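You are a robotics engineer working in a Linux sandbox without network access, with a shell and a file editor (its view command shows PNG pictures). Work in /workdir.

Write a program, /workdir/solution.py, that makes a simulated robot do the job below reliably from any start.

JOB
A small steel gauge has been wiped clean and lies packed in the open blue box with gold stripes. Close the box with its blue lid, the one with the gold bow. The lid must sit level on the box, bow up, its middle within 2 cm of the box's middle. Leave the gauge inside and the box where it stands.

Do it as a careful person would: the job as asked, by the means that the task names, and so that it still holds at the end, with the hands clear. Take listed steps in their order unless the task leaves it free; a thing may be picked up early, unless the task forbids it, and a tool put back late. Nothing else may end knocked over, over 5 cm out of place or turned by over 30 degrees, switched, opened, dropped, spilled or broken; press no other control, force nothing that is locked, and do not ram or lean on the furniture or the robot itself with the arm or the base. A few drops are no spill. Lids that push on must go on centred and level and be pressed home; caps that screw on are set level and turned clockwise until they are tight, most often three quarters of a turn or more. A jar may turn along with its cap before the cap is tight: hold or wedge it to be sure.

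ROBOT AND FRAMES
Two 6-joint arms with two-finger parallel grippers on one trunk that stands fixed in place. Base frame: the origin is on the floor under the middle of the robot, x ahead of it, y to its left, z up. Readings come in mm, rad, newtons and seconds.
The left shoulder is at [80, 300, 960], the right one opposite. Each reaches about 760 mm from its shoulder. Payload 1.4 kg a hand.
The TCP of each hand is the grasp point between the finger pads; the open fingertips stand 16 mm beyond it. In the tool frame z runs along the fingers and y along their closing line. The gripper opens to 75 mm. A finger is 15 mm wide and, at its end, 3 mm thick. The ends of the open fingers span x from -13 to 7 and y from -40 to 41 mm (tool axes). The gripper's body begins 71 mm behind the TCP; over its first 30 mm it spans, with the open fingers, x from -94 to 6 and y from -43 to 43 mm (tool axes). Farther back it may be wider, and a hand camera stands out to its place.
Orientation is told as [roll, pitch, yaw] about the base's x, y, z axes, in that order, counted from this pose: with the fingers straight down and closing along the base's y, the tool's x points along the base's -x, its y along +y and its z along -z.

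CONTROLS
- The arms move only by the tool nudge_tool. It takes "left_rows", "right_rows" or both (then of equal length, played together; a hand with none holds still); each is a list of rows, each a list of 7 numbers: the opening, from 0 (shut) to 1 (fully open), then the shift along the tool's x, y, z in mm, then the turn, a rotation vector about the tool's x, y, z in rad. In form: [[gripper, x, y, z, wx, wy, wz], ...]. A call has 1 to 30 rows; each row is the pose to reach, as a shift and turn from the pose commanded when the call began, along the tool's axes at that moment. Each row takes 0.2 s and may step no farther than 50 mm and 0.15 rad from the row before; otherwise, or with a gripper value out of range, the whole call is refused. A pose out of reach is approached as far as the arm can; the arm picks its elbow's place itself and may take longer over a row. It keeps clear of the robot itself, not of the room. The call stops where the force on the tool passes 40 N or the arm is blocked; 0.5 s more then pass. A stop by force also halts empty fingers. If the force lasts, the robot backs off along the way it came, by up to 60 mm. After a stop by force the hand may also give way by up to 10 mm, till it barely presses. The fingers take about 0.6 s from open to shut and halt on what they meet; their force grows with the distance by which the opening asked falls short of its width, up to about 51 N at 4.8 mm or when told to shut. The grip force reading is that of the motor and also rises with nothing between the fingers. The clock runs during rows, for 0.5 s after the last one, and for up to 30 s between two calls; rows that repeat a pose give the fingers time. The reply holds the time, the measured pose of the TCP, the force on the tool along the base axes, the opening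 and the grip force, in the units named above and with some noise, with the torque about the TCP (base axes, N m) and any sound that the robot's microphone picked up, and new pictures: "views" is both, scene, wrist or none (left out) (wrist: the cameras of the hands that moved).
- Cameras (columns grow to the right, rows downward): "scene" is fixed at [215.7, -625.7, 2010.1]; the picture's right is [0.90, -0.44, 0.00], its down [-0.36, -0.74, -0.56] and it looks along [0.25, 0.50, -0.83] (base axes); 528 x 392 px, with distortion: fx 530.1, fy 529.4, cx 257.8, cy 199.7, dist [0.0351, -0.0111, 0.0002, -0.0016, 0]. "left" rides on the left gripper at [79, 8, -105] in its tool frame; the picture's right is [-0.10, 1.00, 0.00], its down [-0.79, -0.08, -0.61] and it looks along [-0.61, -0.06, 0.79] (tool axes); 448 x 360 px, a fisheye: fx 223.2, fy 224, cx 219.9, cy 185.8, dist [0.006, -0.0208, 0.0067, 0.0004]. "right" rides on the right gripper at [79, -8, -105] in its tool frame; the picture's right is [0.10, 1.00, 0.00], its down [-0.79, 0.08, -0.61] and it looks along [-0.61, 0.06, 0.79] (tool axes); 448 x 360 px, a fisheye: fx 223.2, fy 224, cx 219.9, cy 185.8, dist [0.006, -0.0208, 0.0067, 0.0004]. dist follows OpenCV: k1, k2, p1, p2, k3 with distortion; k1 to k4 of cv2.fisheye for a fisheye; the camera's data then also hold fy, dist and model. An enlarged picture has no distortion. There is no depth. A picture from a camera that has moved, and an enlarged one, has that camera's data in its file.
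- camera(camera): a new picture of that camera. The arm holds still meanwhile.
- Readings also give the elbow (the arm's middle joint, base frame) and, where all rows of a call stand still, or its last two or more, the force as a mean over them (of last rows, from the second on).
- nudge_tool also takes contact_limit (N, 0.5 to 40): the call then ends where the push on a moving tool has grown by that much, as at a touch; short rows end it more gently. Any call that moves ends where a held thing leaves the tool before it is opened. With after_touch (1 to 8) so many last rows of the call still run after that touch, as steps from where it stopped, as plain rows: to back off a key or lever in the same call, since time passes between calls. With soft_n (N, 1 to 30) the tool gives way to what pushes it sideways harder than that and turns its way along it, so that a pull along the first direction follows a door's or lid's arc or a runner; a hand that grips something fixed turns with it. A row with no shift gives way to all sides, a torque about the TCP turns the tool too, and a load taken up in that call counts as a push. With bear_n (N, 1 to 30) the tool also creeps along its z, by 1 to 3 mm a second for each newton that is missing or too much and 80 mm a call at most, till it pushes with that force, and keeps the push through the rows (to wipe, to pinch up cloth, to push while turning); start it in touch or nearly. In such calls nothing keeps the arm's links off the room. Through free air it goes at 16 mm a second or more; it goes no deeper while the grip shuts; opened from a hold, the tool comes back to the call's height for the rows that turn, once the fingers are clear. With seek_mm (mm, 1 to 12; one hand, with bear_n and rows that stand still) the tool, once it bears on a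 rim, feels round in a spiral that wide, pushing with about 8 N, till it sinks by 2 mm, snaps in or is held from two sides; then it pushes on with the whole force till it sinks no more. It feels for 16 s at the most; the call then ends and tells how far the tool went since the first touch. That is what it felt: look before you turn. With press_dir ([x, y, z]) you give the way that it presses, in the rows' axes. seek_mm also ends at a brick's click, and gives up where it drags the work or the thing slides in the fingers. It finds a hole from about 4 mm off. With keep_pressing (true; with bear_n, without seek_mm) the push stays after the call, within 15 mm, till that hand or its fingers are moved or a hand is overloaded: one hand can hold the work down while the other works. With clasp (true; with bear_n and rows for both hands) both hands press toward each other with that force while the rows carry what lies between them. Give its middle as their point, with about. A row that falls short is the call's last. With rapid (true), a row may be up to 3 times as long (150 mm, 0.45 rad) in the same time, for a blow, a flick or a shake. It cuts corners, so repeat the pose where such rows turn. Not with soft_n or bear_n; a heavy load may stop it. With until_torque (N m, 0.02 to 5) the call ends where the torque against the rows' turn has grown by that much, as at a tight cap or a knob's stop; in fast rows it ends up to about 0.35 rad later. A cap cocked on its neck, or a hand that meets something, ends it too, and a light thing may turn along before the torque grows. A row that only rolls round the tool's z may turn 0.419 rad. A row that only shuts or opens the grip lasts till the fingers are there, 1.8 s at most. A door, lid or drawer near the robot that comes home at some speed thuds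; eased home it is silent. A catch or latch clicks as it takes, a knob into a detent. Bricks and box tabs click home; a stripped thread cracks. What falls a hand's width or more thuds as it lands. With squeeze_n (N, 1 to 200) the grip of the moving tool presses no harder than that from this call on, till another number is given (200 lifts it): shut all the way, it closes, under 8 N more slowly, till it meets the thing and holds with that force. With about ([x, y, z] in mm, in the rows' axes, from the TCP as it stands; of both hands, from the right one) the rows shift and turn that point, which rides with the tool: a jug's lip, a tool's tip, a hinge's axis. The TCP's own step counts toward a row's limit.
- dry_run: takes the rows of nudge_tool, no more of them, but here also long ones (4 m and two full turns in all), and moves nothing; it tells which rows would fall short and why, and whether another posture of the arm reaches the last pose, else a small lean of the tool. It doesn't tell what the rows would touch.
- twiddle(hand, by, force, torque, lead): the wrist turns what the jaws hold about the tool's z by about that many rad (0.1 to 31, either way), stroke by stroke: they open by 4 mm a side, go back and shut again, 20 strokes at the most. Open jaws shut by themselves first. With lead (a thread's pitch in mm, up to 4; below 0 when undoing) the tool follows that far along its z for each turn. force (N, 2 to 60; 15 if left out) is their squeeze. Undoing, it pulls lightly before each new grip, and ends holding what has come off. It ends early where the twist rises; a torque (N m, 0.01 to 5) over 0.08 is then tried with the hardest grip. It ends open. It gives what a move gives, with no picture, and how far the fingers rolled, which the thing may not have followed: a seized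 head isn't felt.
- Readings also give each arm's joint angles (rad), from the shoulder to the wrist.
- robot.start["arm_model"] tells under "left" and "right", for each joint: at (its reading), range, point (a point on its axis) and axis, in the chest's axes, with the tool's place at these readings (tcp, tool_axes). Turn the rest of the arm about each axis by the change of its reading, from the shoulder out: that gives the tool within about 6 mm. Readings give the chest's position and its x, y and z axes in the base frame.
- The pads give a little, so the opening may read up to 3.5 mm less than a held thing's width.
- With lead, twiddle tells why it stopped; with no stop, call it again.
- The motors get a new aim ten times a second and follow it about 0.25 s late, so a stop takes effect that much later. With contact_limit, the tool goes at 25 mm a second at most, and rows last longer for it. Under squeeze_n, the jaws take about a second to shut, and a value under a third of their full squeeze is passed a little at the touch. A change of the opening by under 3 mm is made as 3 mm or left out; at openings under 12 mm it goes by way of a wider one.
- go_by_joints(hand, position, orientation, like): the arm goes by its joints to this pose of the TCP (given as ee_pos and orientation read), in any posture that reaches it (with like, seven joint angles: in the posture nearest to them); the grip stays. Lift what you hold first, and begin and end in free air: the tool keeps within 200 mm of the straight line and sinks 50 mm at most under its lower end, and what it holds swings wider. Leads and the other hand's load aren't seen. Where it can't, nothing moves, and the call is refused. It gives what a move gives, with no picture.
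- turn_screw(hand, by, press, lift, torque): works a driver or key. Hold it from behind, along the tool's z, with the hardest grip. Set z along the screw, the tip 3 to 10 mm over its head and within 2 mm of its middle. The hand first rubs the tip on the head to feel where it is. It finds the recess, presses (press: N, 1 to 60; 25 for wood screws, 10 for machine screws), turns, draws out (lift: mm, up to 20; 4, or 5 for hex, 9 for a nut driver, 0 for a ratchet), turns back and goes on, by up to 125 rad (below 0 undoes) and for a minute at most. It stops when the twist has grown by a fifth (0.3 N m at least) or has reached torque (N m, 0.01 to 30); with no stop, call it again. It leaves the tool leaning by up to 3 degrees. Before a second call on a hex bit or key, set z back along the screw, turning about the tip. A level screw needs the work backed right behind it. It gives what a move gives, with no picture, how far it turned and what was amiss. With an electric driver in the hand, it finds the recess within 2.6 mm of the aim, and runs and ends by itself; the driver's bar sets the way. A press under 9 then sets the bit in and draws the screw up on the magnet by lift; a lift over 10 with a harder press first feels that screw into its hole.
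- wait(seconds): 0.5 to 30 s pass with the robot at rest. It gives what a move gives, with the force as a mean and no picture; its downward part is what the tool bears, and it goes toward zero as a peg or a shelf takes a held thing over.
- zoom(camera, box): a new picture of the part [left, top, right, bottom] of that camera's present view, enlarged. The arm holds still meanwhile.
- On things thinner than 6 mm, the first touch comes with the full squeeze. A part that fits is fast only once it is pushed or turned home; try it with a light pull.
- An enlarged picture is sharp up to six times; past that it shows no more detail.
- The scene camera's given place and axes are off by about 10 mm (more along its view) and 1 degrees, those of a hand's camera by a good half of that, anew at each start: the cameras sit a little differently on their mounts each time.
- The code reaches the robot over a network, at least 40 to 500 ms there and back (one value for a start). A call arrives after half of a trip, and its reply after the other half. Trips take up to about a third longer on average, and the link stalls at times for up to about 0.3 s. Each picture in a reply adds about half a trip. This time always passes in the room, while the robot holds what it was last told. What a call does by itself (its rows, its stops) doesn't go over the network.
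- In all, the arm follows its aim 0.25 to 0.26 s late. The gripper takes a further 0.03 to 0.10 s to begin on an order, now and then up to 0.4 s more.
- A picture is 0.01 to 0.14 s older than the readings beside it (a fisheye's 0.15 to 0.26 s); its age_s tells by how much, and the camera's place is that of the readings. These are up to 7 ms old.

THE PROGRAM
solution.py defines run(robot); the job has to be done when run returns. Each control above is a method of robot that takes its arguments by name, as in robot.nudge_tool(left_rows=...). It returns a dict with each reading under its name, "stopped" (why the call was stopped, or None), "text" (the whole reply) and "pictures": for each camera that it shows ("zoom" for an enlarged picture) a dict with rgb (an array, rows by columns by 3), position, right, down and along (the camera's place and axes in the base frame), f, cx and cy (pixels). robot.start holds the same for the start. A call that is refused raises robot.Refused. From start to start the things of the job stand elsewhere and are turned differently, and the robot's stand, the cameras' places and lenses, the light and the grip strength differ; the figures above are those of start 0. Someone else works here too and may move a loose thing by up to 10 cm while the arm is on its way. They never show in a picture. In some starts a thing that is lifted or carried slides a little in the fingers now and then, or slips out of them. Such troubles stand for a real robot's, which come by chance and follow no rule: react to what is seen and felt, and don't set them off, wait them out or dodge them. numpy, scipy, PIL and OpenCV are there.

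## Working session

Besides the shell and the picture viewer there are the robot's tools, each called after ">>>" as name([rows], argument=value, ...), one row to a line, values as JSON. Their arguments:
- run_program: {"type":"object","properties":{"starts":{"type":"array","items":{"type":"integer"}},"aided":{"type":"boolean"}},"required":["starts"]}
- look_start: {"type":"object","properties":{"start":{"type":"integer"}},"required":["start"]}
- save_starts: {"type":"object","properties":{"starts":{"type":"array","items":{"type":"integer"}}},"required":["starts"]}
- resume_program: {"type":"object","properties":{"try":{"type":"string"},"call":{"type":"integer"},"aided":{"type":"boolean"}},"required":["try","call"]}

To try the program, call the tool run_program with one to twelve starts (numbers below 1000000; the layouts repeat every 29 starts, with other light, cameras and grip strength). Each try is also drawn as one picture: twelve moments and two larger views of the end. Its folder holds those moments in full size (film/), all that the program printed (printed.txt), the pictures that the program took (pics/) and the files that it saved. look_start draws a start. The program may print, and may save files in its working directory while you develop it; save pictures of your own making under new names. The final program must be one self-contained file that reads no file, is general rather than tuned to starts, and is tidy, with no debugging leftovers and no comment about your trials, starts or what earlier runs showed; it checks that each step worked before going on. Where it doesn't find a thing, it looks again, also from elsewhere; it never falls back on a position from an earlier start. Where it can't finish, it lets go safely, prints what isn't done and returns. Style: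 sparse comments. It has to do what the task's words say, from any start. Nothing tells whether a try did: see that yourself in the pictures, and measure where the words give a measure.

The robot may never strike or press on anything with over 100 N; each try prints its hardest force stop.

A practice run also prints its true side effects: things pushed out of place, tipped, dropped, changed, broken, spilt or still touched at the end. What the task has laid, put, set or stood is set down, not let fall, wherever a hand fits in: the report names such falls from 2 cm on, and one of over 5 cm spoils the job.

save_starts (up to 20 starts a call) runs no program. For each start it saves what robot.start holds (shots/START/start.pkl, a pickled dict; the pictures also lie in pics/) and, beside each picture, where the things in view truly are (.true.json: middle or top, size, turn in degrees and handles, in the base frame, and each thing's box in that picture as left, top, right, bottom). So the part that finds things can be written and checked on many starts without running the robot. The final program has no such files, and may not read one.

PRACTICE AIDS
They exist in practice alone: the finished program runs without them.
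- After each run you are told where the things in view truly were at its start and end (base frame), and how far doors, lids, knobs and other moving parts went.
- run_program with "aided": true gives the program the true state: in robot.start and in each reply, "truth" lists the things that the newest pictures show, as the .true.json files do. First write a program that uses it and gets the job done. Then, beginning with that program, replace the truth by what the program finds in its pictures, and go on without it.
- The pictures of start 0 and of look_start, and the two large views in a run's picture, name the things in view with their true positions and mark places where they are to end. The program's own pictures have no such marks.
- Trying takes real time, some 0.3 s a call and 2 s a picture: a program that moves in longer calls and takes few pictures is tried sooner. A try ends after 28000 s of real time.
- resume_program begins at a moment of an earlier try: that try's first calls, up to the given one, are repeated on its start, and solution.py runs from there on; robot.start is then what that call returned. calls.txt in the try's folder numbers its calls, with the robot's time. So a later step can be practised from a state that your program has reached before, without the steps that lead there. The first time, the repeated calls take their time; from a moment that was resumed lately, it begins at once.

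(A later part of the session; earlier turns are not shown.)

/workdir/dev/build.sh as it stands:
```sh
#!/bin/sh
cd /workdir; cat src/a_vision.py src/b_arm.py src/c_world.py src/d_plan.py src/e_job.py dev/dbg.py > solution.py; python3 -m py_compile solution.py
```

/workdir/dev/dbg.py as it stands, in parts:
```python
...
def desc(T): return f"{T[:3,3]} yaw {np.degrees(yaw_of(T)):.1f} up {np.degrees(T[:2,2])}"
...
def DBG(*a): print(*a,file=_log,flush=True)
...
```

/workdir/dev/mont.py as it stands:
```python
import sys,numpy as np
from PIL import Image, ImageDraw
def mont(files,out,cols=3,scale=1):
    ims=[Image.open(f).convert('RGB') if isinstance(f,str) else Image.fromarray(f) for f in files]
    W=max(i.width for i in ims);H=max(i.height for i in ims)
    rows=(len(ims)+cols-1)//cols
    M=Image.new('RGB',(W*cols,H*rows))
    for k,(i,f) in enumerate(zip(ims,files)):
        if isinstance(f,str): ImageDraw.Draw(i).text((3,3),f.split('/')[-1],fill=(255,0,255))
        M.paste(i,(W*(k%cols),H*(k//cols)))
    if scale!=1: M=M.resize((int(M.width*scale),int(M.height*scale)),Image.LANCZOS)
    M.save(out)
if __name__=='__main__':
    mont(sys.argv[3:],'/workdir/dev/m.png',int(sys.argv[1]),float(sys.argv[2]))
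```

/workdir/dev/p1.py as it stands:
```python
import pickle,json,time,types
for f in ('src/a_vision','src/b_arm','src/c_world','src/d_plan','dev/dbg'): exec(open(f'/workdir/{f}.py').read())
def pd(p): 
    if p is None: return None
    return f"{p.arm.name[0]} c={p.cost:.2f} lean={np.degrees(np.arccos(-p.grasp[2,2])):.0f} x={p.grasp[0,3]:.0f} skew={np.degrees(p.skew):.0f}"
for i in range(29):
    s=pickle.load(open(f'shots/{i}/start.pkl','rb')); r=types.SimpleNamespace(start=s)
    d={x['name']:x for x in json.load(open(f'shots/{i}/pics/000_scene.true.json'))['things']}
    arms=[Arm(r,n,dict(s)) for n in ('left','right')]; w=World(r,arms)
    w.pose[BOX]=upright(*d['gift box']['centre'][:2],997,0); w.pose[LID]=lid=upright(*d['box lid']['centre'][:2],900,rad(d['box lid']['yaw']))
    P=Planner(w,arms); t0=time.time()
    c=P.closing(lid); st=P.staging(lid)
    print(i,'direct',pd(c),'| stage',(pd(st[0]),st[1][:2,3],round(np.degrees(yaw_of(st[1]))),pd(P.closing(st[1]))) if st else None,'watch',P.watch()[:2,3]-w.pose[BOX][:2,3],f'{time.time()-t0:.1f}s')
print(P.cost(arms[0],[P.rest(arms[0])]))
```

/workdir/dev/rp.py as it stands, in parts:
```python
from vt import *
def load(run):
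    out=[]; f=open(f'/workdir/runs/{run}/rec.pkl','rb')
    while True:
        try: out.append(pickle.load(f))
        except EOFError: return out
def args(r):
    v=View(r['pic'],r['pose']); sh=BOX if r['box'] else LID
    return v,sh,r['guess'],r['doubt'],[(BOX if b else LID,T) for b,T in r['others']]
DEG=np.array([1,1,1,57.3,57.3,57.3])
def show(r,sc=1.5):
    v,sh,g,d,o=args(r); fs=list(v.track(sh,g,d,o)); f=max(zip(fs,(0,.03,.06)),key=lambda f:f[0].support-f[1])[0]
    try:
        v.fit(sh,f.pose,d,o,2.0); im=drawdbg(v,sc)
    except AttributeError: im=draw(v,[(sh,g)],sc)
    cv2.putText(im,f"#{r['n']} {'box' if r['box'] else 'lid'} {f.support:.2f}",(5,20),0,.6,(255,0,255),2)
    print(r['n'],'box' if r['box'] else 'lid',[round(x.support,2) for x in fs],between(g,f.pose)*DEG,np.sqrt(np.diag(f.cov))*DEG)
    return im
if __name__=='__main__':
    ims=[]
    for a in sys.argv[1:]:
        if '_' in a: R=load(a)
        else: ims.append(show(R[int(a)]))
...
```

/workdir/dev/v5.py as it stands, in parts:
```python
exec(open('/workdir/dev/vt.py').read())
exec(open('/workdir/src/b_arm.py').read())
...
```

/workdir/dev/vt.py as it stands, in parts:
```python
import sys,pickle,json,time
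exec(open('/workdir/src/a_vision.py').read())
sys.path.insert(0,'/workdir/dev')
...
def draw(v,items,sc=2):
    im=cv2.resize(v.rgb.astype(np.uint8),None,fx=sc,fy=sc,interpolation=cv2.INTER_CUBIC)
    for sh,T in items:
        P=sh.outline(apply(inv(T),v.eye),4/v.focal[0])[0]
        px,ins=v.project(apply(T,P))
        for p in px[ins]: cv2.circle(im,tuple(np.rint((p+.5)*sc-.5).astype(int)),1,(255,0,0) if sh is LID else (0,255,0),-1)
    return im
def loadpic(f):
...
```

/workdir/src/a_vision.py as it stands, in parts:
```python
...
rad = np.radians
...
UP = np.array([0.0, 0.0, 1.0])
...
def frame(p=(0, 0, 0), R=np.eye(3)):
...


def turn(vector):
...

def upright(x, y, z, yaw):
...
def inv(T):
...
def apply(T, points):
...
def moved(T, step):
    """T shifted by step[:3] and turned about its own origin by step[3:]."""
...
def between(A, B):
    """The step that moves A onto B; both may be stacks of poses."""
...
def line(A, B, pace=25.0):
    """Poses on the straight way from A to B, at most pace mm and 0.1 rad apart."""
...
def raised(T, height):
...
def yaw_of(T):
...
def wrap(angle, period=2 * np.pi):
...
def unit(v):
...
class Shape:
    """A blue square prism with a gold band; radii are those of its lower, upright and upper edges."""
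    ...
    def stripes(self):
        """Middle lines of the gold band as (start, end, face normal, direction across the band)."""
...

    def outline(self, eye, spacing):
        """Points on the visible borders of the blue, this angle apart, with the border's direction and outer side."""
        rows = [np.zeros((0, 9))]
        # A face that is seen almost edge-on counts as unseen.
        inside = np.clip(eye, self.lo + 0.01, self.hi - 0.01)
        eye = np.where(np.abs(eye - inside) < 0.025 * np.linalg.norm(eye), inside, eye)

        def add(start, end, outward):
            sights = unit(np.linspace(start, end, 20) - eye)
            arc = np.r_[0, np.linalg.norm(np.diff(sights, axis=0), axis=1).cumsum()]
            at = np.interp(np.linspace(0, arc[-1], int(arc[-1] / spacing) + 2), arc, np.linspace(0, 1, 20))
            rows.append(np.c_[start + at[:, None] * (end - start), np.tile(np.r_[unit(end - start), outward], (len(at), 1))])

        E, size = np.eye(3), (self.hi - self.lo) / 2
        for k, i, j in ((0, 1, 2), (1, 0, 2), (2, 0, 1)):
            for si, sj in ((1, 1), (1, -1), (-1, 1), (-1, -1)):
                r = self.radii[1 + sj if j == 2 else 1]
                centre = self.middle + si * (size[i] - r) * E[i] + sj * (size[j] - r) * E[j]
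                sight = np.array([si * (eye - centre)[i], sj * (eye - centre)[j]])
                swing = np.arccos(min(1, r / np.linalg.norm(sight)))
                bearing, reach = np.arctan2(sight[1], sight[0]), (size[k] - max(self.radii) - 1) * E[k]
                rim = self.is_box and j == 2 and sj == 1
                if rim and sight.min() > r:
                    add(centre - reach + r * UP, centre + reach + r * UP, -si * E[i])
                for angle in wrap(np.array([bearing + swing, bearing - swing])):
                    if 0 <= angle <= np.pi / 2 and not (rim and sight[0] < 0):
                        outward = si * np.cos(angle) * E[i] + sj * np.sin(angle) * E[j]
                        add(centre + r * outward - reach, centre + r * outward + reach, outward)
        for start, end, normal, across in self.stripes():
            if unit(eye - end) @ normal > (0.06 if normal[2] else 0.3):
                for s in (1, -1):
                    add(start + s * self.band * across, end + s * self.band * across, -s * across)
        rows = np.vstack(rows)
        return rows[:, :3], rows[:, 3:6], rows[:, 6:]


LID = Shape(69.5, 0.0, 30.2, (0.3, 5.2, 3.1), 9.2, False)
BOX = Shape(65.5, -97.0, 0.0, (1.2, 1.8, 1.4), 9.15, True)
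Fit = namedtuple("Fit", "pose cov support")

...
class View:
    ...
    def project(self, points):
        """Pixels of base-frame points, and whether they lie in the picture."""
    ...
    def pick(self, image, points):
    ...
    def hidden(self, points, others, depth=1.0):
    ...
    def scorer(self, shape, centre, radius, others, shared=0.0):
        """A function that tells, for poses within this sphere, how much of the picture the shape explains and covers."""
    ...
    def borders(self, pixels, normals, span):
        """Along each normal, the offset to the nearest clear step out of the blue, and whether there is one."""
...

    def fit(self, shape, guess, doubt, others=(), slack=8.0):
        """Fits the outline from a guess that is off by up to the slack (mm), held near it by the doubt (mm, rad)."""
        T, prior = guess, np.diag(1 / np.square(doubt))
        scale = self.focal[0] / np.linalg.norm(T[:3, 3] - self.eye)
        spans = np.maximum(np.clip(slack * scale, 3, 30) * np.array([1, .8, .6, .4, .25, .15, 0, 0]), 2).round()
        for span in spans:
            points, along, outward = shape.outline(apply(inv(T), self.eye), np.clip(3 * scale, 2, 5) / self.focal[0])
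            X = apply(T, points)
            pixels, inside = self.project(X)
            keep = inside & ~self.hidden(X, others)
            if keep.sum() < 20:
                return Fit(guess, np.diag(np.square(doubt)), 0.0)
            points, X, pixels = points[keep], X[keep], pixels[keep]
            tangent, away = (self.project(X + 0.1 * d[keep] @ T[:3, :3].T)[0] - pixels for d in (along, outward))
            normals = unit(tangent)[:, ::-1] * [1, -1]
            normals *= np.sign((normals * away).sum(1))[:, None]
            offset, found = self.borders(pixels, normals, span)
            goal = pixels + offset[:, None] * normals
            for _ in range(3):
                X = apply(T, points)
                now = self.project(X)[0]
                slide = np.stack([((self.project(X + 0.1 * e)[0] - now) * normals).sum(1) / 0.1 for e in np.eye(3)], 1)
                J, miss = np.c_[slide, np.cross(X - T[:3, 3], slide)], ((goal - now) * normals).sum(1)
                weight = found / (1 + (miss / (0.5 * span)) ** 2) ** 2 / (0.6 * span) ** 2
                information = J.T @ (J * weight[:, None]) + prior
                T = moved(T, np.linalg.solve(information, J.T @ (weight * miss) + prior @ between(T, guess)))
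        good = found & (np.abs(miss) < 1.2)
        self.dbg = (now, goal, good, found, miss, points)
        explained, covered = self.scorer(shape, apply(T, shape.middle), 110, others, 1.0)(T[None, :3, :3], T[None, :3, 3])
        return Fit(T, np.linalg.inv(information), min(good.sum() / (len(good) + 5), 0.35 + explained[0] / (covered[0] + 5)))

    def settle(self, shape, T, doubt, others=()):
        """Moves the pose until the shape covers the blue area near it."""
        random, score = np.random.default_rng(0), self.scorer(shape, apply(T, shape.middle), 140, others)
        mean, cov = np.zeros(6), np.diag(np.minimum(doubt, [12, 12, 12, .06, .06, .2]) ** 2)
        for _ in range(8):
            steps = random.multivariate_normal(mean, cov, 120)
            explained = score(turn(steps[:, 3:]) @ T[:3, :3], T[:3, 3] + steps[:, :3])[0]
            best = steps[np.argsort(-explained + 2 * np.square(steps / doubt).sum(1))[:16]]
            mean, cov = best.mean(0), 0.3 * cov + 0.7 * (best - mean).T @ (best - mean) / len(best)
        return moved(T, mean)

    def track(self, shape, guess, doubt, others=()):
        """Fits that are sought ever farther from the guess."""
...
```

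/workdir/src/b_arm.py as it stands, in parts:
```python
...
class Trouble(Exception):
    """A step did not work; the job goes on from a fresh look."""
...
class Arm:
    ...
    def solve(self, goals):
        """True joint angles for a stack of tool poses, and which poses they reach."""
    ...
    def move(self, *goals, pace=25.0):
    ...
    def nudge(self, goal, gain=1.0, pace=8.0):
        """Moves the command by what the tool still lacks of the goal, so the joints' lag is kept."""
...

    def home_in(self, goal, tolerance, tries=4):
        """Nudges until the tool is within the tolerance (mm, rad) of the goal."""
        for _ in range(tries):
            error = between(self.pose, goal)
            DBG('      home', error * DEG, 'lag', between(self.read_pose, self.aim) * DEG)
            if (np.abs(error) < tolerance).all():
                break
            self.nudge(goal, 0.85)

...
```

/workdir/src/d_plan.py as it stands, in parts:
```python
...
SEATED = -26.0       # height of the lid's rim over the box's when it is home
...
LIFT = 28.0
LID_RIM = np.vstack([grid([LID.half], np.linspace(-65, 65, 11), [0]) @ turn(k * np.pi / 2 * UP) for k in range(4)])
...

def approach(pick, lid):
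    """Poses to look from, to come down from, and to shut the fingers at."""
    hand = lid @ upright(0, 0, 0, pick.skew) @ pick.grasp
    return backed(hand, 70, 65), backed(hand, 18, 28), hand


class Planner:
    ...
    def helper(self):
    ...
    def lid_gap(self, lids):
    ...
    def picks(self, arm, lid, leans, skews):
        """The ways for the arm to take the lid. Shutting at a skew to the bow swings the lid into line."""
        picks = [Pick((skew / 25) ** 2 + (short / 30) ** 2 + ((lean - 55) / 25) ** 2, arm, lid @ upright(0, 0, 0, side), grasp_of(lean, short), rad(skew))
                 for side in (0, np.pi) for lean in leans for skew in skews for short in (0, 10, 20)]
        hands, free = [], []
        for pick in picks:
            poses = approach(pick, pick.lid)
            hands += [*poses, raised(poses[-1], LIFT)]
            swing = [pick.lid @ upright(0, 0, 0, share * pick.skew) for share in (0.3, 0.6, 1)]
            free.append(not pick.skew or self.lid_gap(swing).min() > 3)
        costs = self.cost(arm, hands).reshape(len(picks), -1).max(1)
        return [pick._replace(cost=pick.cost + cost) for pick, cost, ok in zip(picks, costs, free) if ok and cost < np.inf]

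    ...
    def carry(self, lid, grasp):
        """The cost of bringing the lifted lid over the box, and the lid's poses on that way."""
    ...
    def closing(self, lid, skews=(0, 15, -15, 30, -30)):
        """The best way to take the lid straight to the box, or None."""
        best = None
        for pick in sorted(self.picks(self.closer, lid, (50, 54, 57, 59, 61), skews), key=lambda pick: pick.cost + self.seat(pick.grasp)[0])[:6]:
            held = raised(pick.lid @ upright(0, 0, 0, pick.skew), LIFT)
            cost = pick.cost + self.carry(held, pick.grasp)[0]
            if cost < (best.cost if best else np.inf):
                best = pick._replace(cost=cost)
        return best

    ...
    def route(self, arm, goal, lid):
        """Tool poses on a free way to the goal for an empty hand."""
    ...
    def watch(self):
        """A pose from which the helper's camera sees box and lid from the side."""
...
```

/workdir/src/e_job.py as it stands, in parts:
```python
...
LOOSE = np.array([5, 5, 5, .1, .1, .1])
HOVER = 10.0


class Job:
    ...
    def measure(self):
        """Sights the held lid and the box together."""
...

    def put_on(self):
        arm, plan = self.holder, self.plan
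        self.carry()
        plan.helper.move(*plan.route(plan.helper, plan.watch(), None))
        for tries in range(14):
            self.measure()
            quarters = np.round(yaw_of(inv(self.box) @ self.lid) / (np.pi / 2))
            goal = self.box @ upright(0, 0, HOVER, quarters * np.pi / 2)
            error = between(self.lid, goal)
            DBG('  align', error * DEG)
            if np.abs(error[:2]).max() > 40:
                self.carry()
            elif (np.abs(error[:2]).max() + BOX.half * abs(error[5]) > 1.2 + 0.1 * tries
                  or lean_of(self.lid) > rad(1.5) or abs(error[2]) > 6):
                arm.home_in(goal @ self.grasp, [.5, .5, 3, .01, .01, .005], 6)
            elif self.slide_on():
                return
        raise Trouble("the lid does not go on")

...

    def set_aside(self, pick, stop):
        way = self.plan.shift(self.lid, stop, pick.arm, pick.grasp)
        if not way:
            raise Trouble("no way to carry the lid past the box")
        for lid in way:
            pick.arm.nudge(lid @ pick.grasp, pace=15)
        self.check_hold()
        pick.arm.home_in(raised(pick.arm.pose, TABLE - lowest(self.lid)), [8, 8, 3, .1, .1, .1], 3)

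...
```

View /workdir/dev/m.png

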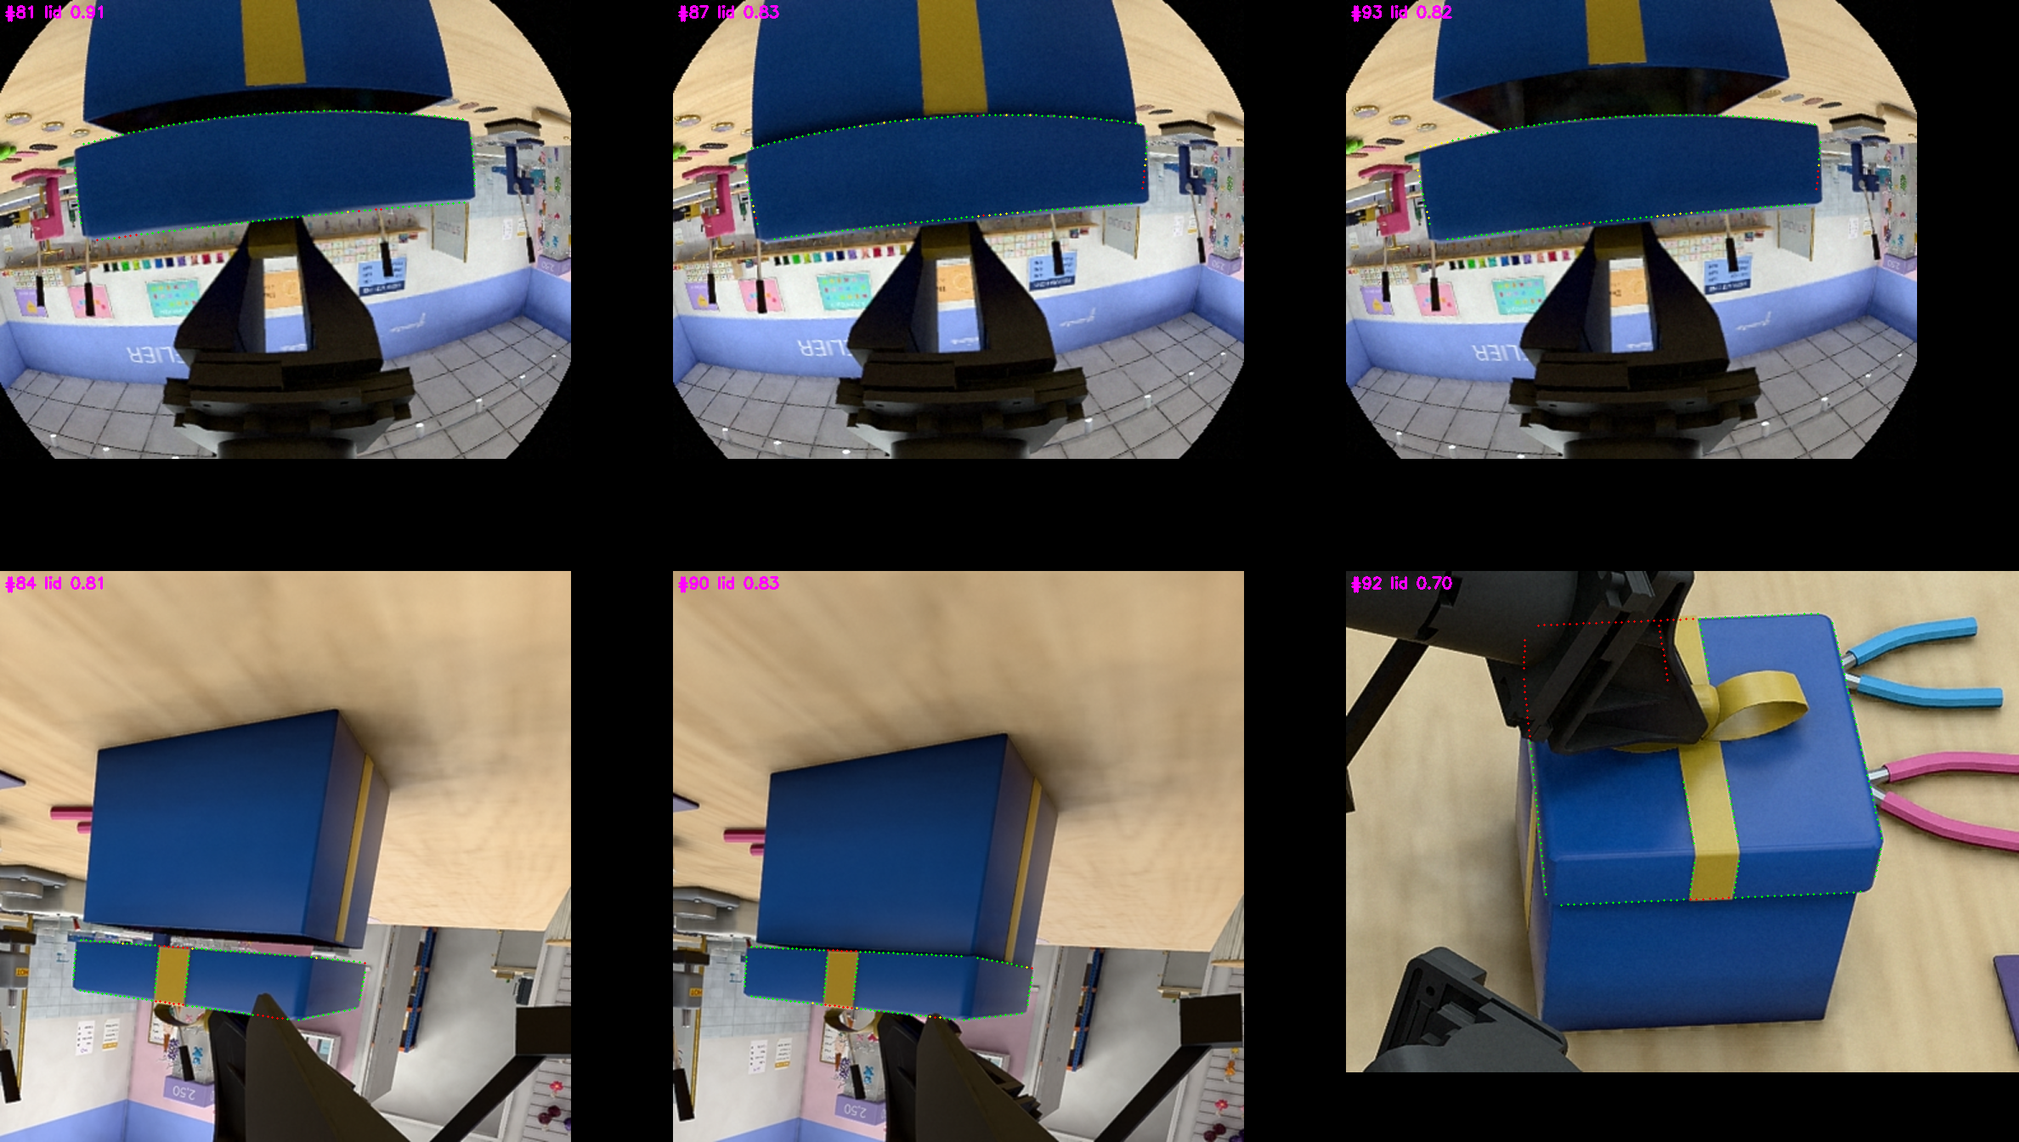

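```bash
cd /workdir; python3 - <<'E'
s=open('src/a_vision.py').read()
i=s.index("    def outline("); j=s.index("LID = Shape(")
s=s[:i]+'''    def outline(self, eye, spacing):
        """Points on the visible borders of the blue, this angle apart; with each, its border's direction, outer side,
        number and blur (mm)."""
        rows = [np.zeros((0, 11))]
        # A face that is seen almost edge-on mirrors the room: it counts as unseen, and its borders as blurred.
        inside = np.clip(eye, self.lo + 0.01, self.hi - 0.01)
        eye = np.where(np.abs(eye - inside) < 0.025 * np.linalg.norm(eye), inside, eye)

        def add(start, end, outward, blur=0.1):
            sights = unit(np.linspace(start, end, 20) - eye)
            arc = np.r_[0, np.linalg.norm(np.diff(sights, axis=0), axis=1).cumsum()]
            at = np.interp(np.linspace(0, arc[-1], int(arc[-1] / spacing) + 2), arc, np.linspace(0, 1, 20))
            border = np.r_[unit(end - start), outward, len(rows), blur]
            rows.append(np.c_[start + at[:, None] * (end - start), np.tile(border, (len(at), 1))])

        E, size = np.eye(3), (self.hi - self.lo) / 2
        for k, i, j in ((0, 1, 2), (1, 0, 2), (2, 0, 1)):
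            for si, sj in ((1, 1), (1, -1), (-1, 1), (-1, -1)):
                r = self.radii[1 + sj if j == 2 else 1]
                centre = self.middle + si * (size[i] - r) * E[i] + sj * (size[j] - r) * E[j]
                sight = np.array([si * (eye - centre)[i], sj * (eye - centre)[j]])
                swing = np.arccos(min(1, r / np.linalg.norm(sight)))
                bearing, reach = np.arctan2(sight[1], sight[0]), (size[k] - max(self.radii) - 1) * E[k]
                rim = self.is_box and j == 2 and sj == 1
                if rim and sight.min() > r:
                    add(centre - reach + r * UP, centre + reach + r * UP, -si * E[i])
                for angle in wrap(np.array([bearing + swing, bearing - swing])):
                    if 0 <= angle <= np.pi / 2 and not (rim and sight[0] < 0):
                        outward = si * np.cos(angle) * E[i] + sj * np.sin(angle) * E[j]
                        blur = 0.1 + 0.3 * r * (abs(np.sin(2 * angle)) < 0.25)
                        add(centre + r * outward - reach, centre + r * outward + reach, outward, blur)
        for start, end, normal, across in self.stripes():
            if unit(eye - end) @ normal > (0.06 if normal[2] else 0.3):
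                for s in (1, -1):
                    add(start + s * self.band * across, end + s * self.band * across, -s * across)
        return np.vstack(rows)


'''+s[j:]
i=s.index("    def fit("); j=s.index("    def settle(")
s=s[:i]+'''    def fit(self, shape, guess, doubt, others=(), slack=8.0):
        """Fits the outline from a guess that is off by up to the slack (mm), held near it by the doubt (mm, rad).
        Each border may also be displaced as a whole, by about its blur."""
        T, scale = guess, self.focal[0] / np.linalg.norm(guess[:3, 3] - self.eye)
        spans = np.maximum(np.clip(slack * scale, 3, 30) * np.array([1, .8, .6, .4, .25, .15, 0, 0]), 2).round()
        for span in spans:
            outline = shape.outline(apply(inv(T), self.eye), np.clip(3 * scale, 2, 5) / self.focal[0])
            X = apply(T, outline[:, :3])
            pixels, inside = self.project(X)
            keep = inside & ~self.hidden(X, others)
            if keep.sum() < 20:
                return Fit(guess, np.diag(np.square(doubt)), 0.0)
            X, pixels = X[keep], pixels[keep]
            points, along, outward, border, blur = np.split(outline[keep], [3, 6, 9, 10], axis=1)
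            tangent, away = (self.project(X + 0.1 * d @ T[:3, :3].T)[0] - pixels for d in (along, outward))
            normals = unit(tangent)[:, ::-1] * [1, -1]
            normals *= np.sign((normals * away).sum(1))[:, None]
            offset, found = self.borders(pixels, normals, span)
            goal = pixels + offset[:, None] * normals
            play = (border == np.unique(border)) * (0.15 + blur * self.focal[0] / np.linalg.norm(X - self.eye, axis=1)[:, None])
            prior = np.diag(np.r_[1 / np.square(doubt), np.ones(play.shape[1])])
            shifts = np.zeros(play.shape[1])
            for _ in range(3):
                X = apply(T, points)
                now = self.project(X)[0]
                slide = np.stack([((self.project(X + 0.1 * e)[0] - now) * normals).sum(1) / 0.1 for e in np.eye(3)], 1)
                J, miss = np.c_[slide, np.cross(X - T[:3, 3], slide), play], ((goal - now) * normals).sum(1) - play @ shifts
                weight = found / (1 + (miss / (0.5 * span)) ** 2) ** 2 / (0.5 * span) ** 2
                information = J.T @ (J * weight[:, None]) + prior
                step = np.linalg.solve(information, J.T @ (weight * miss) + prior @ np.r_[between(T, guess), -shifts])
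                T, shifts = moved(T, step[:6]), shifts + step[6:]
        good = found & (np.abs(miss) < 1.2)
        self.dbg = (now, goal, good, found, miss, points)
        explained, covered = self.scorer(shape, apply(T, shape.middle), 110, others, 1.0)(T[None, :3, :3], T[None, :3, 3])
        support = min(good.sum() / (len(good) + 5), 0.35 + explained[0] / (covered[0] + 5))
        return Fit(T, np.linalg.inv(information)[:6, :6], support)

'''+s[j:]
open('src/a_vision.py','w').write(s)
s=open('dev/vt.py').read()
s=s.replace("4/v.focal[0])[0]","4/v.focal[0])[:,:3]")
open('dev/vt.py','w').write(s)
E
cat > dev/rq.py <<'E'
# replay the tracks of a run without pictures: rq.py run first last [filter]
from rp import *
R=load(sys.argv[1])
for r in R[int(sys.argv[2]):int(sys.argv[3])]:
    v,sh,g,d,o=args(r); kind=('fish' if v.fisheye else 'zoom' if v.size[0]<500 else 'scene')+('box' if r['box'] else 'lid')
    if len(sys.argv)>4 and kind not in sys.argv[4:]: continue
    fs=list(v.track(sh,g,d,o)); f=max(zip(fs,(0,.03,.06)),key=lambda f:f[0].support-f[1])[0]
    C=inv(f.pose)@v.pose
    print(r['n'],kind,np.array([x.support for x in fs]),'cam',C[:3,3],Rotation.from_matrix(C[:3,:3]@np.array([[0,1,0],[0,0,1],[1,0,0.]])).as_euler('ZYX',degrees=True),np.sqrt(np.diag(f.cov))*DEG)
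E
cd dev; python3 rq.py 012_start13 10 130 fishlid
```

```text
11 fishlid [0.8 0.8 0.8] cam [-362.19  311.4   253.9 ] [-18.7   15.04   5.36] [2.02 1.93 1.37 0.5  0.53 0.64]
12 fishlid [0.83 0.83 0.83] cam [-300.2  -310.75  254.73] [28.33 14.71 -3.83] [1.87 1.54 1.35 0.49 0.51 0.54]
16 fishlid [0.89 0.89 0.89] cam [-224.2   -14.72   91.91] [ 2.32 -8.76  5.66] [0.53 0.29 0.21 0.19 0.2  0.34]
17 fishlid [0.88 0.88 0.88] cam [-170.48  -12.55   53.93] [ 2.63 -8.72  4.53] [0.32 0.25 0.14 0.15 0.18 0.36]
18 fishlid [0.96 0.96 0.96] cam [-151.71   -5.55   23.44] [ 2.17 -9.23  5.06] [0.52 0.25 1.7  0.14 1.49 0.35]
19 fishlid [0.96 0.96 0.96] cam [-150.38   -4.67   22.68] [ 2.07 -9.91  5.  ] [0.66 0.25 2.22 0.18 1.96 0.34]
20 fishlid [0.96 0.59 0.96] cam [-150.38   -4.55   24.59] [ 2.07 -8.79  5.04] [0.6  0.24 2.06 0.17 1.82 0.37]
21 fishlid [0.96 0.6  0.96] cam [-150.38   -4.63   24.52] [ 2.1  -8.84  5.05] [0.61 0.24 2.11 0.18 1.86 0.37]
27 fishlid [0.96 0.96 0.96] cam [-149.73   -5.7    25.01] [ 2.39 -8.27  5.05] [0.51 0.23 1.91 0.17 1.68 0.35]
33 fishlid [0.96 0.96 0.96] cam [-149.81   -5.21   25.15] [ 2.18 -8.3   5.08] [0.52 0.23 1.94 0.08 1.71 0.36]
39 fishlid [0.96 0.96 0.96] cam [-149.73   -6.23   27.12] [ 2.62 -7.33  5.33] [0.52 0.24 2.18 0.09 1.93 0.39]
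45 fishlid [0.94 0.96 0.57] cam [-149.4    -6.51   28.9 ] [ 2.65 -6.14  5.36] [0.49 0.24 2.05 0.09 1.82 0.38]
51 fishlid [0.96 0.96 0.46] cam [-149.82   -6.47   26.69] [ 2.67 -7.63  5.3 ] [0.54 0.24 2.19 0.09 1.93 0.37]
57 fishlid [0.96 0.96 0.48] cam [-149.76   -6.75   26.5 ] [ 2.84 -7.73  5.29] [0.53 0.24 2.1  0.1  1.85 0.38]
63 fishlid [0.94 0.94 0.48] cam [-149.93   -7.51   24.53] [ 3.13 -8.9   5.1 ] [0.55 0.23 2.12 0.1  1.86 0.36]
69 fishlid [0.95 0.95 0.95] cam [-149.78   -7.61   25.29] [ 3.21 -8.39  5.08] [0.58 0.24 2.31 0.11 2.03 0.38]
75 fishlid [0.94 0.94 0.45] cam [-148.71  -11.33   22.63] [ 4.72 -9.16  5.27] [0.62 0.24 2.35 0.15 2.06 0.39]
81 fishlid [0.89 0.88 0.44] cam [-148.5   -12.94   20.96] [  5.38 -10.26   5.3 ] [0.54 0.24 2.03 0.12 1.77 0.43]
87 fishlid [0.9  0.92 0.55] cam [-147.89  -13.51   18.86] [  5.65 -10.78   4.88] [0.49 0.22 1.96 0.1  1.71 0.34]
93 fishlid [0.83 0.87 0.79] cam [-148.38  -12.49    7.91] [  5.41 -18.79   4.22] [1.03 0.28 2.77 0.13 2.55 0.43]
99 fishlid [0.95 0.92 0.52] cam [-148.61  -11.81   14.2 ] [  5.01 -14.38   4.58] [0.65 0.25 2.4  0.1  2.11 0.41]
105 fishlid [0.89 0.9  0.46] cam [-146.91  -12.85   13.59] [  5.43 -12.98   4.5 ] [0.46 0.22 1.82 0.09 1.58 0.36]
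111 fishlid [0.96 0.96 0.96] cam [-146.51  -14.32   13.89] [  6.03 -12.8    4.54] [0.51 0.22 1.83 0.11 1.6  0.34]
117 fishlid [0.89 0.89 0.39] cam [-146.65  -13.43   14.1 ] [  5.65 -12.68   4.59] [0.45 0.22 1.85 0.1  1.61 0.38]
123 fishlid [0.92 0.92 0.48] cam [-146.27  -14.29   11.86] [  6.03 -13.25   4.64] [0.46 0.22 1.79 0.1  1.55 0.35]
```

```bash
cd /workdir; python3 - <<'E'
s=open('src/d_plan.py').read()
s=s.replace('''def approach(pick, lid):
    """Poses to look from, to come down from, and to shut the fingers at."""
    hand = lid @ upright(0, 0, 0, pick.skew) @ pick.grasp
''','''def swung(pick, lid, share=1.0):
    """The lid after fingers that shut at a skew to the bow have swung it into line."""
    return lid @ upright(*pick.grasp[:2, 3], 0, share * pick.skew) @ upright(*-pick.grasp[:2, 3], 0, 0)


def approach(pick, lid):
    """Poses to look from, to come down from, and to shut the fingers at."""
    hand = swung(pick, lid) @ pick.grasp
''')
s=s.replace('''"""The ways for the arm to take the lid. Shutting at a skew to the bow swings the lid into line."""''','''"""The ways for the arm to take the lid."""''')
s=s.replace('''            swing = [pick.lid @ upright(0, 0, 0, share * pick.skew) for share in (0.3, 0.6, 1)]
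            free.append(not pick.skew or self.lid_gap(swing).min() > 3)
''','''            free.append(not pick.skew or self.lid_gap([swung(pick, pick.lid, share) for share in (0.5, 1)]).min() > 3)
''')
s=s.replace("raised(pick.lid @ upright(0, 0, 0, pick.skew), LIFT)","raised(swung(pick, pick.lid), LIFT)")
open('src/d_plan.py','w').write(s)

s=open('src/e_job.py').read()
i=s.index("    def put_on(self):"); j=s.index("    def set_aside(")
s=s[:i]+'''    def poised(self, height, out, dip):
        """The lid this high over the box, its corner toward the two hands dipped and shifted outward."""
        quarters = np.round(yaw_of(inv(self.box) @ self.lid) / (np.pi / 2))
        seat = self.box @ upright(0, 0, 0, quarters * np.pi / 2)
        side = np.sign(apply(inv(seat), self.plan.helper.base)[1])
        return seat @ frame((-out, side * out, height), turn([-side * dip, -dip, 0]))

    def put_on(self):
        arm, plan = self.holder, self.plan
        self.carry()
        plan.helper.move(*plan.route(plan.helper, plan.watch(), None))
        for tries in range(14):
            self.measure()
            goal = self.poised(17, 3.5, DIP)
            error = np.abs(between(self.lid, goal))
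            DBG('  align', between(self.lid, goal) * DEG)
            if error[:2].max() > 40:
                self.carry()
            elif error[:2].max() + BOX.half * error[5] > 2 + 0.15 * tries or error[2] > 7 or error[3:5].max() > rad(1.5):
                arm.home_in(goal @ self.grasp, [.8, .8, 4, .012, .012, .007], 5)
            elif self.slide_on():
                return
        raise Trouble("the lid does not go on")

    def slide_on(self):
        """Hooks the dipped corner over the box's, draws it in and lowers the lid level; lifts it again if it catches."""
        arm, start = self.holder, self.holder.pose
        for height, out, dip in ((2, 3.5, DIP), (2, -2, DIP), (-12, -1, 0)):
            arm.home_in(self.poised(height, out, dip) @ self.grasp, [1.5, 1.5, 3, .025, .025, .015], 3, pace=4)
            DBG('  hook', desc(inv(self.box) @ self.lid), arm.readings[arm.name + '_force'])
        self.measure()
        lid = inv(self.box) @ self.lid
        if apply(lid, LID_RIM)[:, 2].max() > -2 or np.abs(lid[:2, 3]).max() > 5:
            arm.nudge(raised(arm.pose, 25))
            arm.nudge(start)
            return False
        arm.nudge(self.poised(SEATED - 2, 0, 0) @ self.grasp, pace=4)
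        DBG('  down', desc(inv(self.box) @ self.lid), arm.readings[arm.name + '_force'])
        return True

'''+s[j:]
s=s.replace("HOVER = 10.0\n","DIP = rad(3.5)\n")
open('src/e_job.py','w').write(s)
s=open('src/b_arm.py').read()
s=s.replace("def home_in(self, goal, tolerance, tries=4):","def home_in(self, goal, tolerance, tries=4, pace=8.0):").replace("self.nudge(goal, 0.85)","self.nudge(goal, 0.85, pace)")
open('src/b_arm.py','w').write(s)
E
python3 dev/p1.py | cut -c1-150 | sed -n '1,30p' | grep -e '^24' -e '^7 ' -e '^20' -e '^10' -e '^0'; dev/build.sh
```

```text
0 direct l c=1.01 lean=61 x=-16 skew=15 | stage ('l c=0.94 lean=61 x=-16 skew=15', array([583.5, -20. ]), -5, 'l c=0.34 lean=61 x=-16 skew=0') watch [
7 direct l c=1.65 lean=61 x=-26 skew=15 | stage ('r c=0.43 lean=61 x=-6 skew=15', array([562.6, -20. ]), -5, 'l c=0.12 lean=61 x=-6 skew=0') watch [ -
10 direct None | stage ('r c=0.10 lean=54 x=-5 skew=0', array([553.2, -70. ]), -15, 'l c=0.41 lean=61 x=-16 skew=0') watch [ -73.3 -226.1] 2.4s
20 direct None | stage ('r c=0.37 lean=54 x=-5 skew=15', array([566.1, -70. ]), -15, 'l c=0.37 lean=61 x=-16 skew=0') watch [  22.6 -220.1] 2.3s
24 direct None | stage ('r c=3.98 lean=61 x=-16 skew=-45', array([617.5,  15. ]), -5, 'l c=0.42 lean=61 x=-16 skew=0') watch [ -73.1 -226.1] 2.2s
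```

>>> run_program(starts=[13,24,20,7], aided=true)

```text
start 13: the program ran to its end; ended at 207 s after 149 calls; force stops 0; side effects: none; picture: runs/013_start13/film.png
truly, at the start (base frame, mm): box lid middle [629.0, -59.0, 926.0], turned -144.0 degrees; gift box middle [676.0, 150.0, 948.0], turned 90.0 degrees; lobe gauge middle [665.0, 150.0, 907.0], turned 90.0 degrees; resin pendant middle [786.0, -140.0, 902.0], turned 90.0 degrees; composing table bead cupboard door middle [524.0, 325.0, 485.0], turned to 0.0 degrees (shut 0.0, open 105.0); round-nose pliers middle [800.0, 310.0, 905.0], turned -175.0 degrees; round-nose pliers moving handle middle [822.0, 285.0, 905.0], turned to 5.0 degrees (shut 0.0, open 30.0); composing table cord cupboard door middle [524.0, -225.0, 485.0], turned to 0.0 degrees (shut 0.0, open 105.0); flat-nose pliers moving handle middle [814.0, 200.0, 905.0], turned to 5.0 degrees (shut 0.0, open 30.0); flat-nose pliers middle [804.0, 228.0, 905.0], turned 170.0 degrees; dice keyring middle [826.0, -322.0, 909.0], turned 83.0 degrees
truly, at the end (base frame, mm): box lid middle [666.0, 145.0, 1010.0], turned 177.0 degrees; gift box middle [665.0, 149.0, 948.0], turned 87.0 degrees
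truly, parts that move: composing table bead cupboard door turns from 0 (shut) to 105 (open) degrees: 0 at the start, 0 to 0 on the way, 0 at the end; round-nose pliers moving handle turns from 0 (shut) to 30 (open) degrees: 5 at the start, 5 to 5 on the way, 5 at the end; composing table cord cupboard door turns from 0 (shut) to 105 (open) degrees: 0 at the start, 0 to 0 on the way, 0 at the end; flat-nose pliers moving handle turns from 0 (shut) to 30 (open) degrees: 5 at the start, 5 to 5 on the way, 5 at the end
the lid is not in the hand
the lid is no longer where it was
no hand can take the lid where it lies

start 24: the program ran to its end; ended at 20 s after 14 calls; force stops 0; side effects: none; picture: runs/013_start24/film.png
truly, at the start (base frame, mm): box lid middle [644.0, 35.0, 926.0], turned 92.0 degrees; gift box middle [633.0, 200.0, 948.0], turned 90.0 degrees; lobe gauge middle [622.0, 200.0, 907.0], turned 90.0 degrees; flat-nose pliers moving handle middle [771.0, 250.0, 905.0], turned to 5.0 degrees (shut 0.0, open 30.0); flat-nose pliers middle [761.0, 278.0, 905.0], turned 170.0 degrees; round-nose pliers moving handle middle [779.0, 335.0, 905.0], turned to 5.0 degrees (shut 0.0, open 30.0); round-nose pliers middle [757.0, 360.0, 905.0], turned -175.0 degrees; swivel clasp middle [779.0, -334.0, 903.0], turned 84.0 degrees; dice keyring middle [776.0, -272.0, 909.0], turned 83.0 degrees; resin pendant middle [743.0, -90.0, 902.0], turned 90.0 degrees; flower charm middle [779.0, -396.0, 904.0], turned 89.0 degrees; resin bear keyring middle [782.0, -210.0, 915.0], turned 83.0 degrees; composing table bead cupboard door middle [474.0, 375.0, 485.0], turned to 0.0 degrees (shut 0.0, open 105.0); composing table cord cupboard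 door middle [474.0, -175.0, 485.0], turned to 0.0 degrees (shut 0.0, open 105.0); star charm middle [779.0, -458.0, 904.0], turned 99.0 degrees
truly, at the end (base frame, mm): box lid middle [644.0, 35.0, 926.0], turned 92.0 degrees; gift box middle [633.0, 200.0, 948.0], turned 90.0 degrees; lobe gauge middle [622.0, 200.0, 907.0], turned 90.0 degrees
truly, parts that move: flat-nose pliers moving handle turns from 0 (shut) to 30 (open) degrees: 5 at the start, 5 to 5 on the way, 5 at the end; round-nose pliers moving handle turns from 0 (shut) to 30 (open) degrees: 5 at the start, 5 to 5 on the way, 5 at the end; composing table bead cupboard door turns from 0 (shut) to 105 (open) degrees: 0 at the start, 0 to 0 on the way, 0 at the end; composing table cord cupboard door turns from 0 (shut) to 105 (open) degrees: 0 at the start, 0 to 0 on the way, 0 at the end
no hand can take the lid where it lies
no hand can take the lid where it lies
no hand can take the lid where it lies
no hand can take the lid where it lies

start 20: the program ran to its end; ended at 153 s after 89 calls; force stops 0; side effects: none; picture: runs/013_start20/film.png
truly, at the start (base frame, mm): box lid middle [611.0, -238.0, 926.0], turned -60.0 degrees; gift box middle [634.0, 100.0, 948.0], turned 90.0 degrees; lobe gauge middle [623.0, 100.0, 907.0], turned 90.0 degrees; resin pendant middle [744.0, -190.0, 902.0], turned 90.0 degrees; round-nose pliers middle [758.0, 260.0, 905.0], turned -175.0 degrees; round-nose pliers moving handle middle [780.0, 235.0, 905.0], turned to 5.0 degrees (shut 0.0, open 30.0); resin bear keyring middle [782.0, -310.0, 915.0], turned 83.0 degrees; flat-nose pliers middle [762.0, 178.0, 905.0], turned 170.0 degrees; flat-nose pliers moving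 handle middle [772.0, 150.0, 905.0], turned to 5.0 degrees (shut 0.0, open 30.0); dice keyring middle [776.0, -372.0, 909.0], turned 83.0 degrees; composing table cord cupboard door middle [474.0, -275.0, 485.0], turned to 0.0 degrees (shut 0.0, open 105.0); composing table bead cupboard door middle [474.0, 275.0, 485.0], turned to 0.0 degrees (shut 0.0, open 105.0); swivel clasp middle [779.0, -434.0, 903.0], turned 84.0 degrees; resin pendant middle [819.0, -190.0, 902.0], turned 90.0 degrees; flower charm middle [779.0, -496.0, 904.0], turned 89.0 degrees
truly, at the end (base frame, mm): box lid middle [638.0, 99.0, 997.0], turned 1.0 degrees; gift box middle [637.0, 99.0, 948.0], turned 91.0 degrees; resin pendant middle [744.0, -190.0, 902.0], turned 90.0 degrees
truly, parts that move: round-nose pliers moving handle turns from 0 (shut) to 30 (open) degrees: 5 at the start, 5 to 5 on the way, 5 at the end; flat-nose pliers moving handle turns from 0 (shut) to 30 (open) degrees: 5 at the start, 5 to 5 on the way, 5 at the end; composing table cord cupboard door turns from 0 (shut) to 105 (open) degrees: 0 at the start, 0 to 0 on the way, 0 at the end; composing table bead cupboard door turns from 0 (shut) to 105 (open) degrees: 0 at the start, 0 to 0 on the way, 0 at the end; bead scale tare key slides from 0 (shut) to 3 (open) mm: -0 at the start, -0 to -0 on the way, -0 at the end
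The box is closed.

start 7: the program ran to its end; ended at 159 s after 106 calls; force stops 0; side effects: none; picture: runs/013_start7/film.png
truly, at the start (base frame, mm): box lid middle [608.0, -155.0, 926.0], turned -59.0 degrees; gift box middle [644.0, 150.0, 948.0], turned 90.0 degrees; lobe gauge middle [633.0, 150.0, 907.0], turned 90.0 degrees; resin pendant middle [754.0, -140.0, 902.0], turned 90.0 degrees; round-nose pliers middle [768.0, 310.0, 905.0], turned -175.0 degrees; round-nose pliers moving handle middle [790.0, 285.0, 905.0], turned to 5.0 degrees (shut 0.0, open 30.0); flat-nose pliers middle [772.0, 228.0, 905.0], turned 170.0 degrees; flat-nose pliers moving handle middle [782.0, 200.0, 905.0], turned to 5.0 degrees (shut 0.0, open 30.0); dice keyring middle [776.0, -322.0, 909.0], turned 83.0 degrees; resin bear keyring middle [782.0, -260.0, 915.0], turned 83.0 degrees; composing table bead cupboard door middle [474.0, 325.0, 485.0], turned to 0.0 degrees (shut 0.0, open 105.0); composing table cord cupboard door middle [474.0, -225.0, 485.0], turned to 0.0 degrees (shut 0.0, open 105.0); flower charm middle [779.0, -446.0, 904.0], turned 89.0 degrees; star charm middle [779.0, -508.0, 904.0], turned 99.0 degrees
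truly, at the end (base frame, mm): box lid middle [640.0, 149.0, 997.0], turned -1.0 degrees; gift box middle [640.0, 150.0, 948.0], turned 90.0 degrees
truly, parts that move: round-nose pliers moving handle turns from 0 (shut) to 30 (open) degrees: 5 at the start, 5 to 5 on the way, 5 at the end; flat-nose pliers moving handle turns from 0 (shut) to 30 (open) degrees: 5 at the start, 5 to 5 on the way, 5 at the end; composing table bead cupboard door turns from 0 (shut) to 105 (open) degrees: 0 at the start, 0 to 0 on the way, 0 at the end; composing table cord cupboard door turns from 0 (shut) to 105 (open) degrees: 0 at the start, 0 to 0 on the way, 0 at the end
The box is closed.
```

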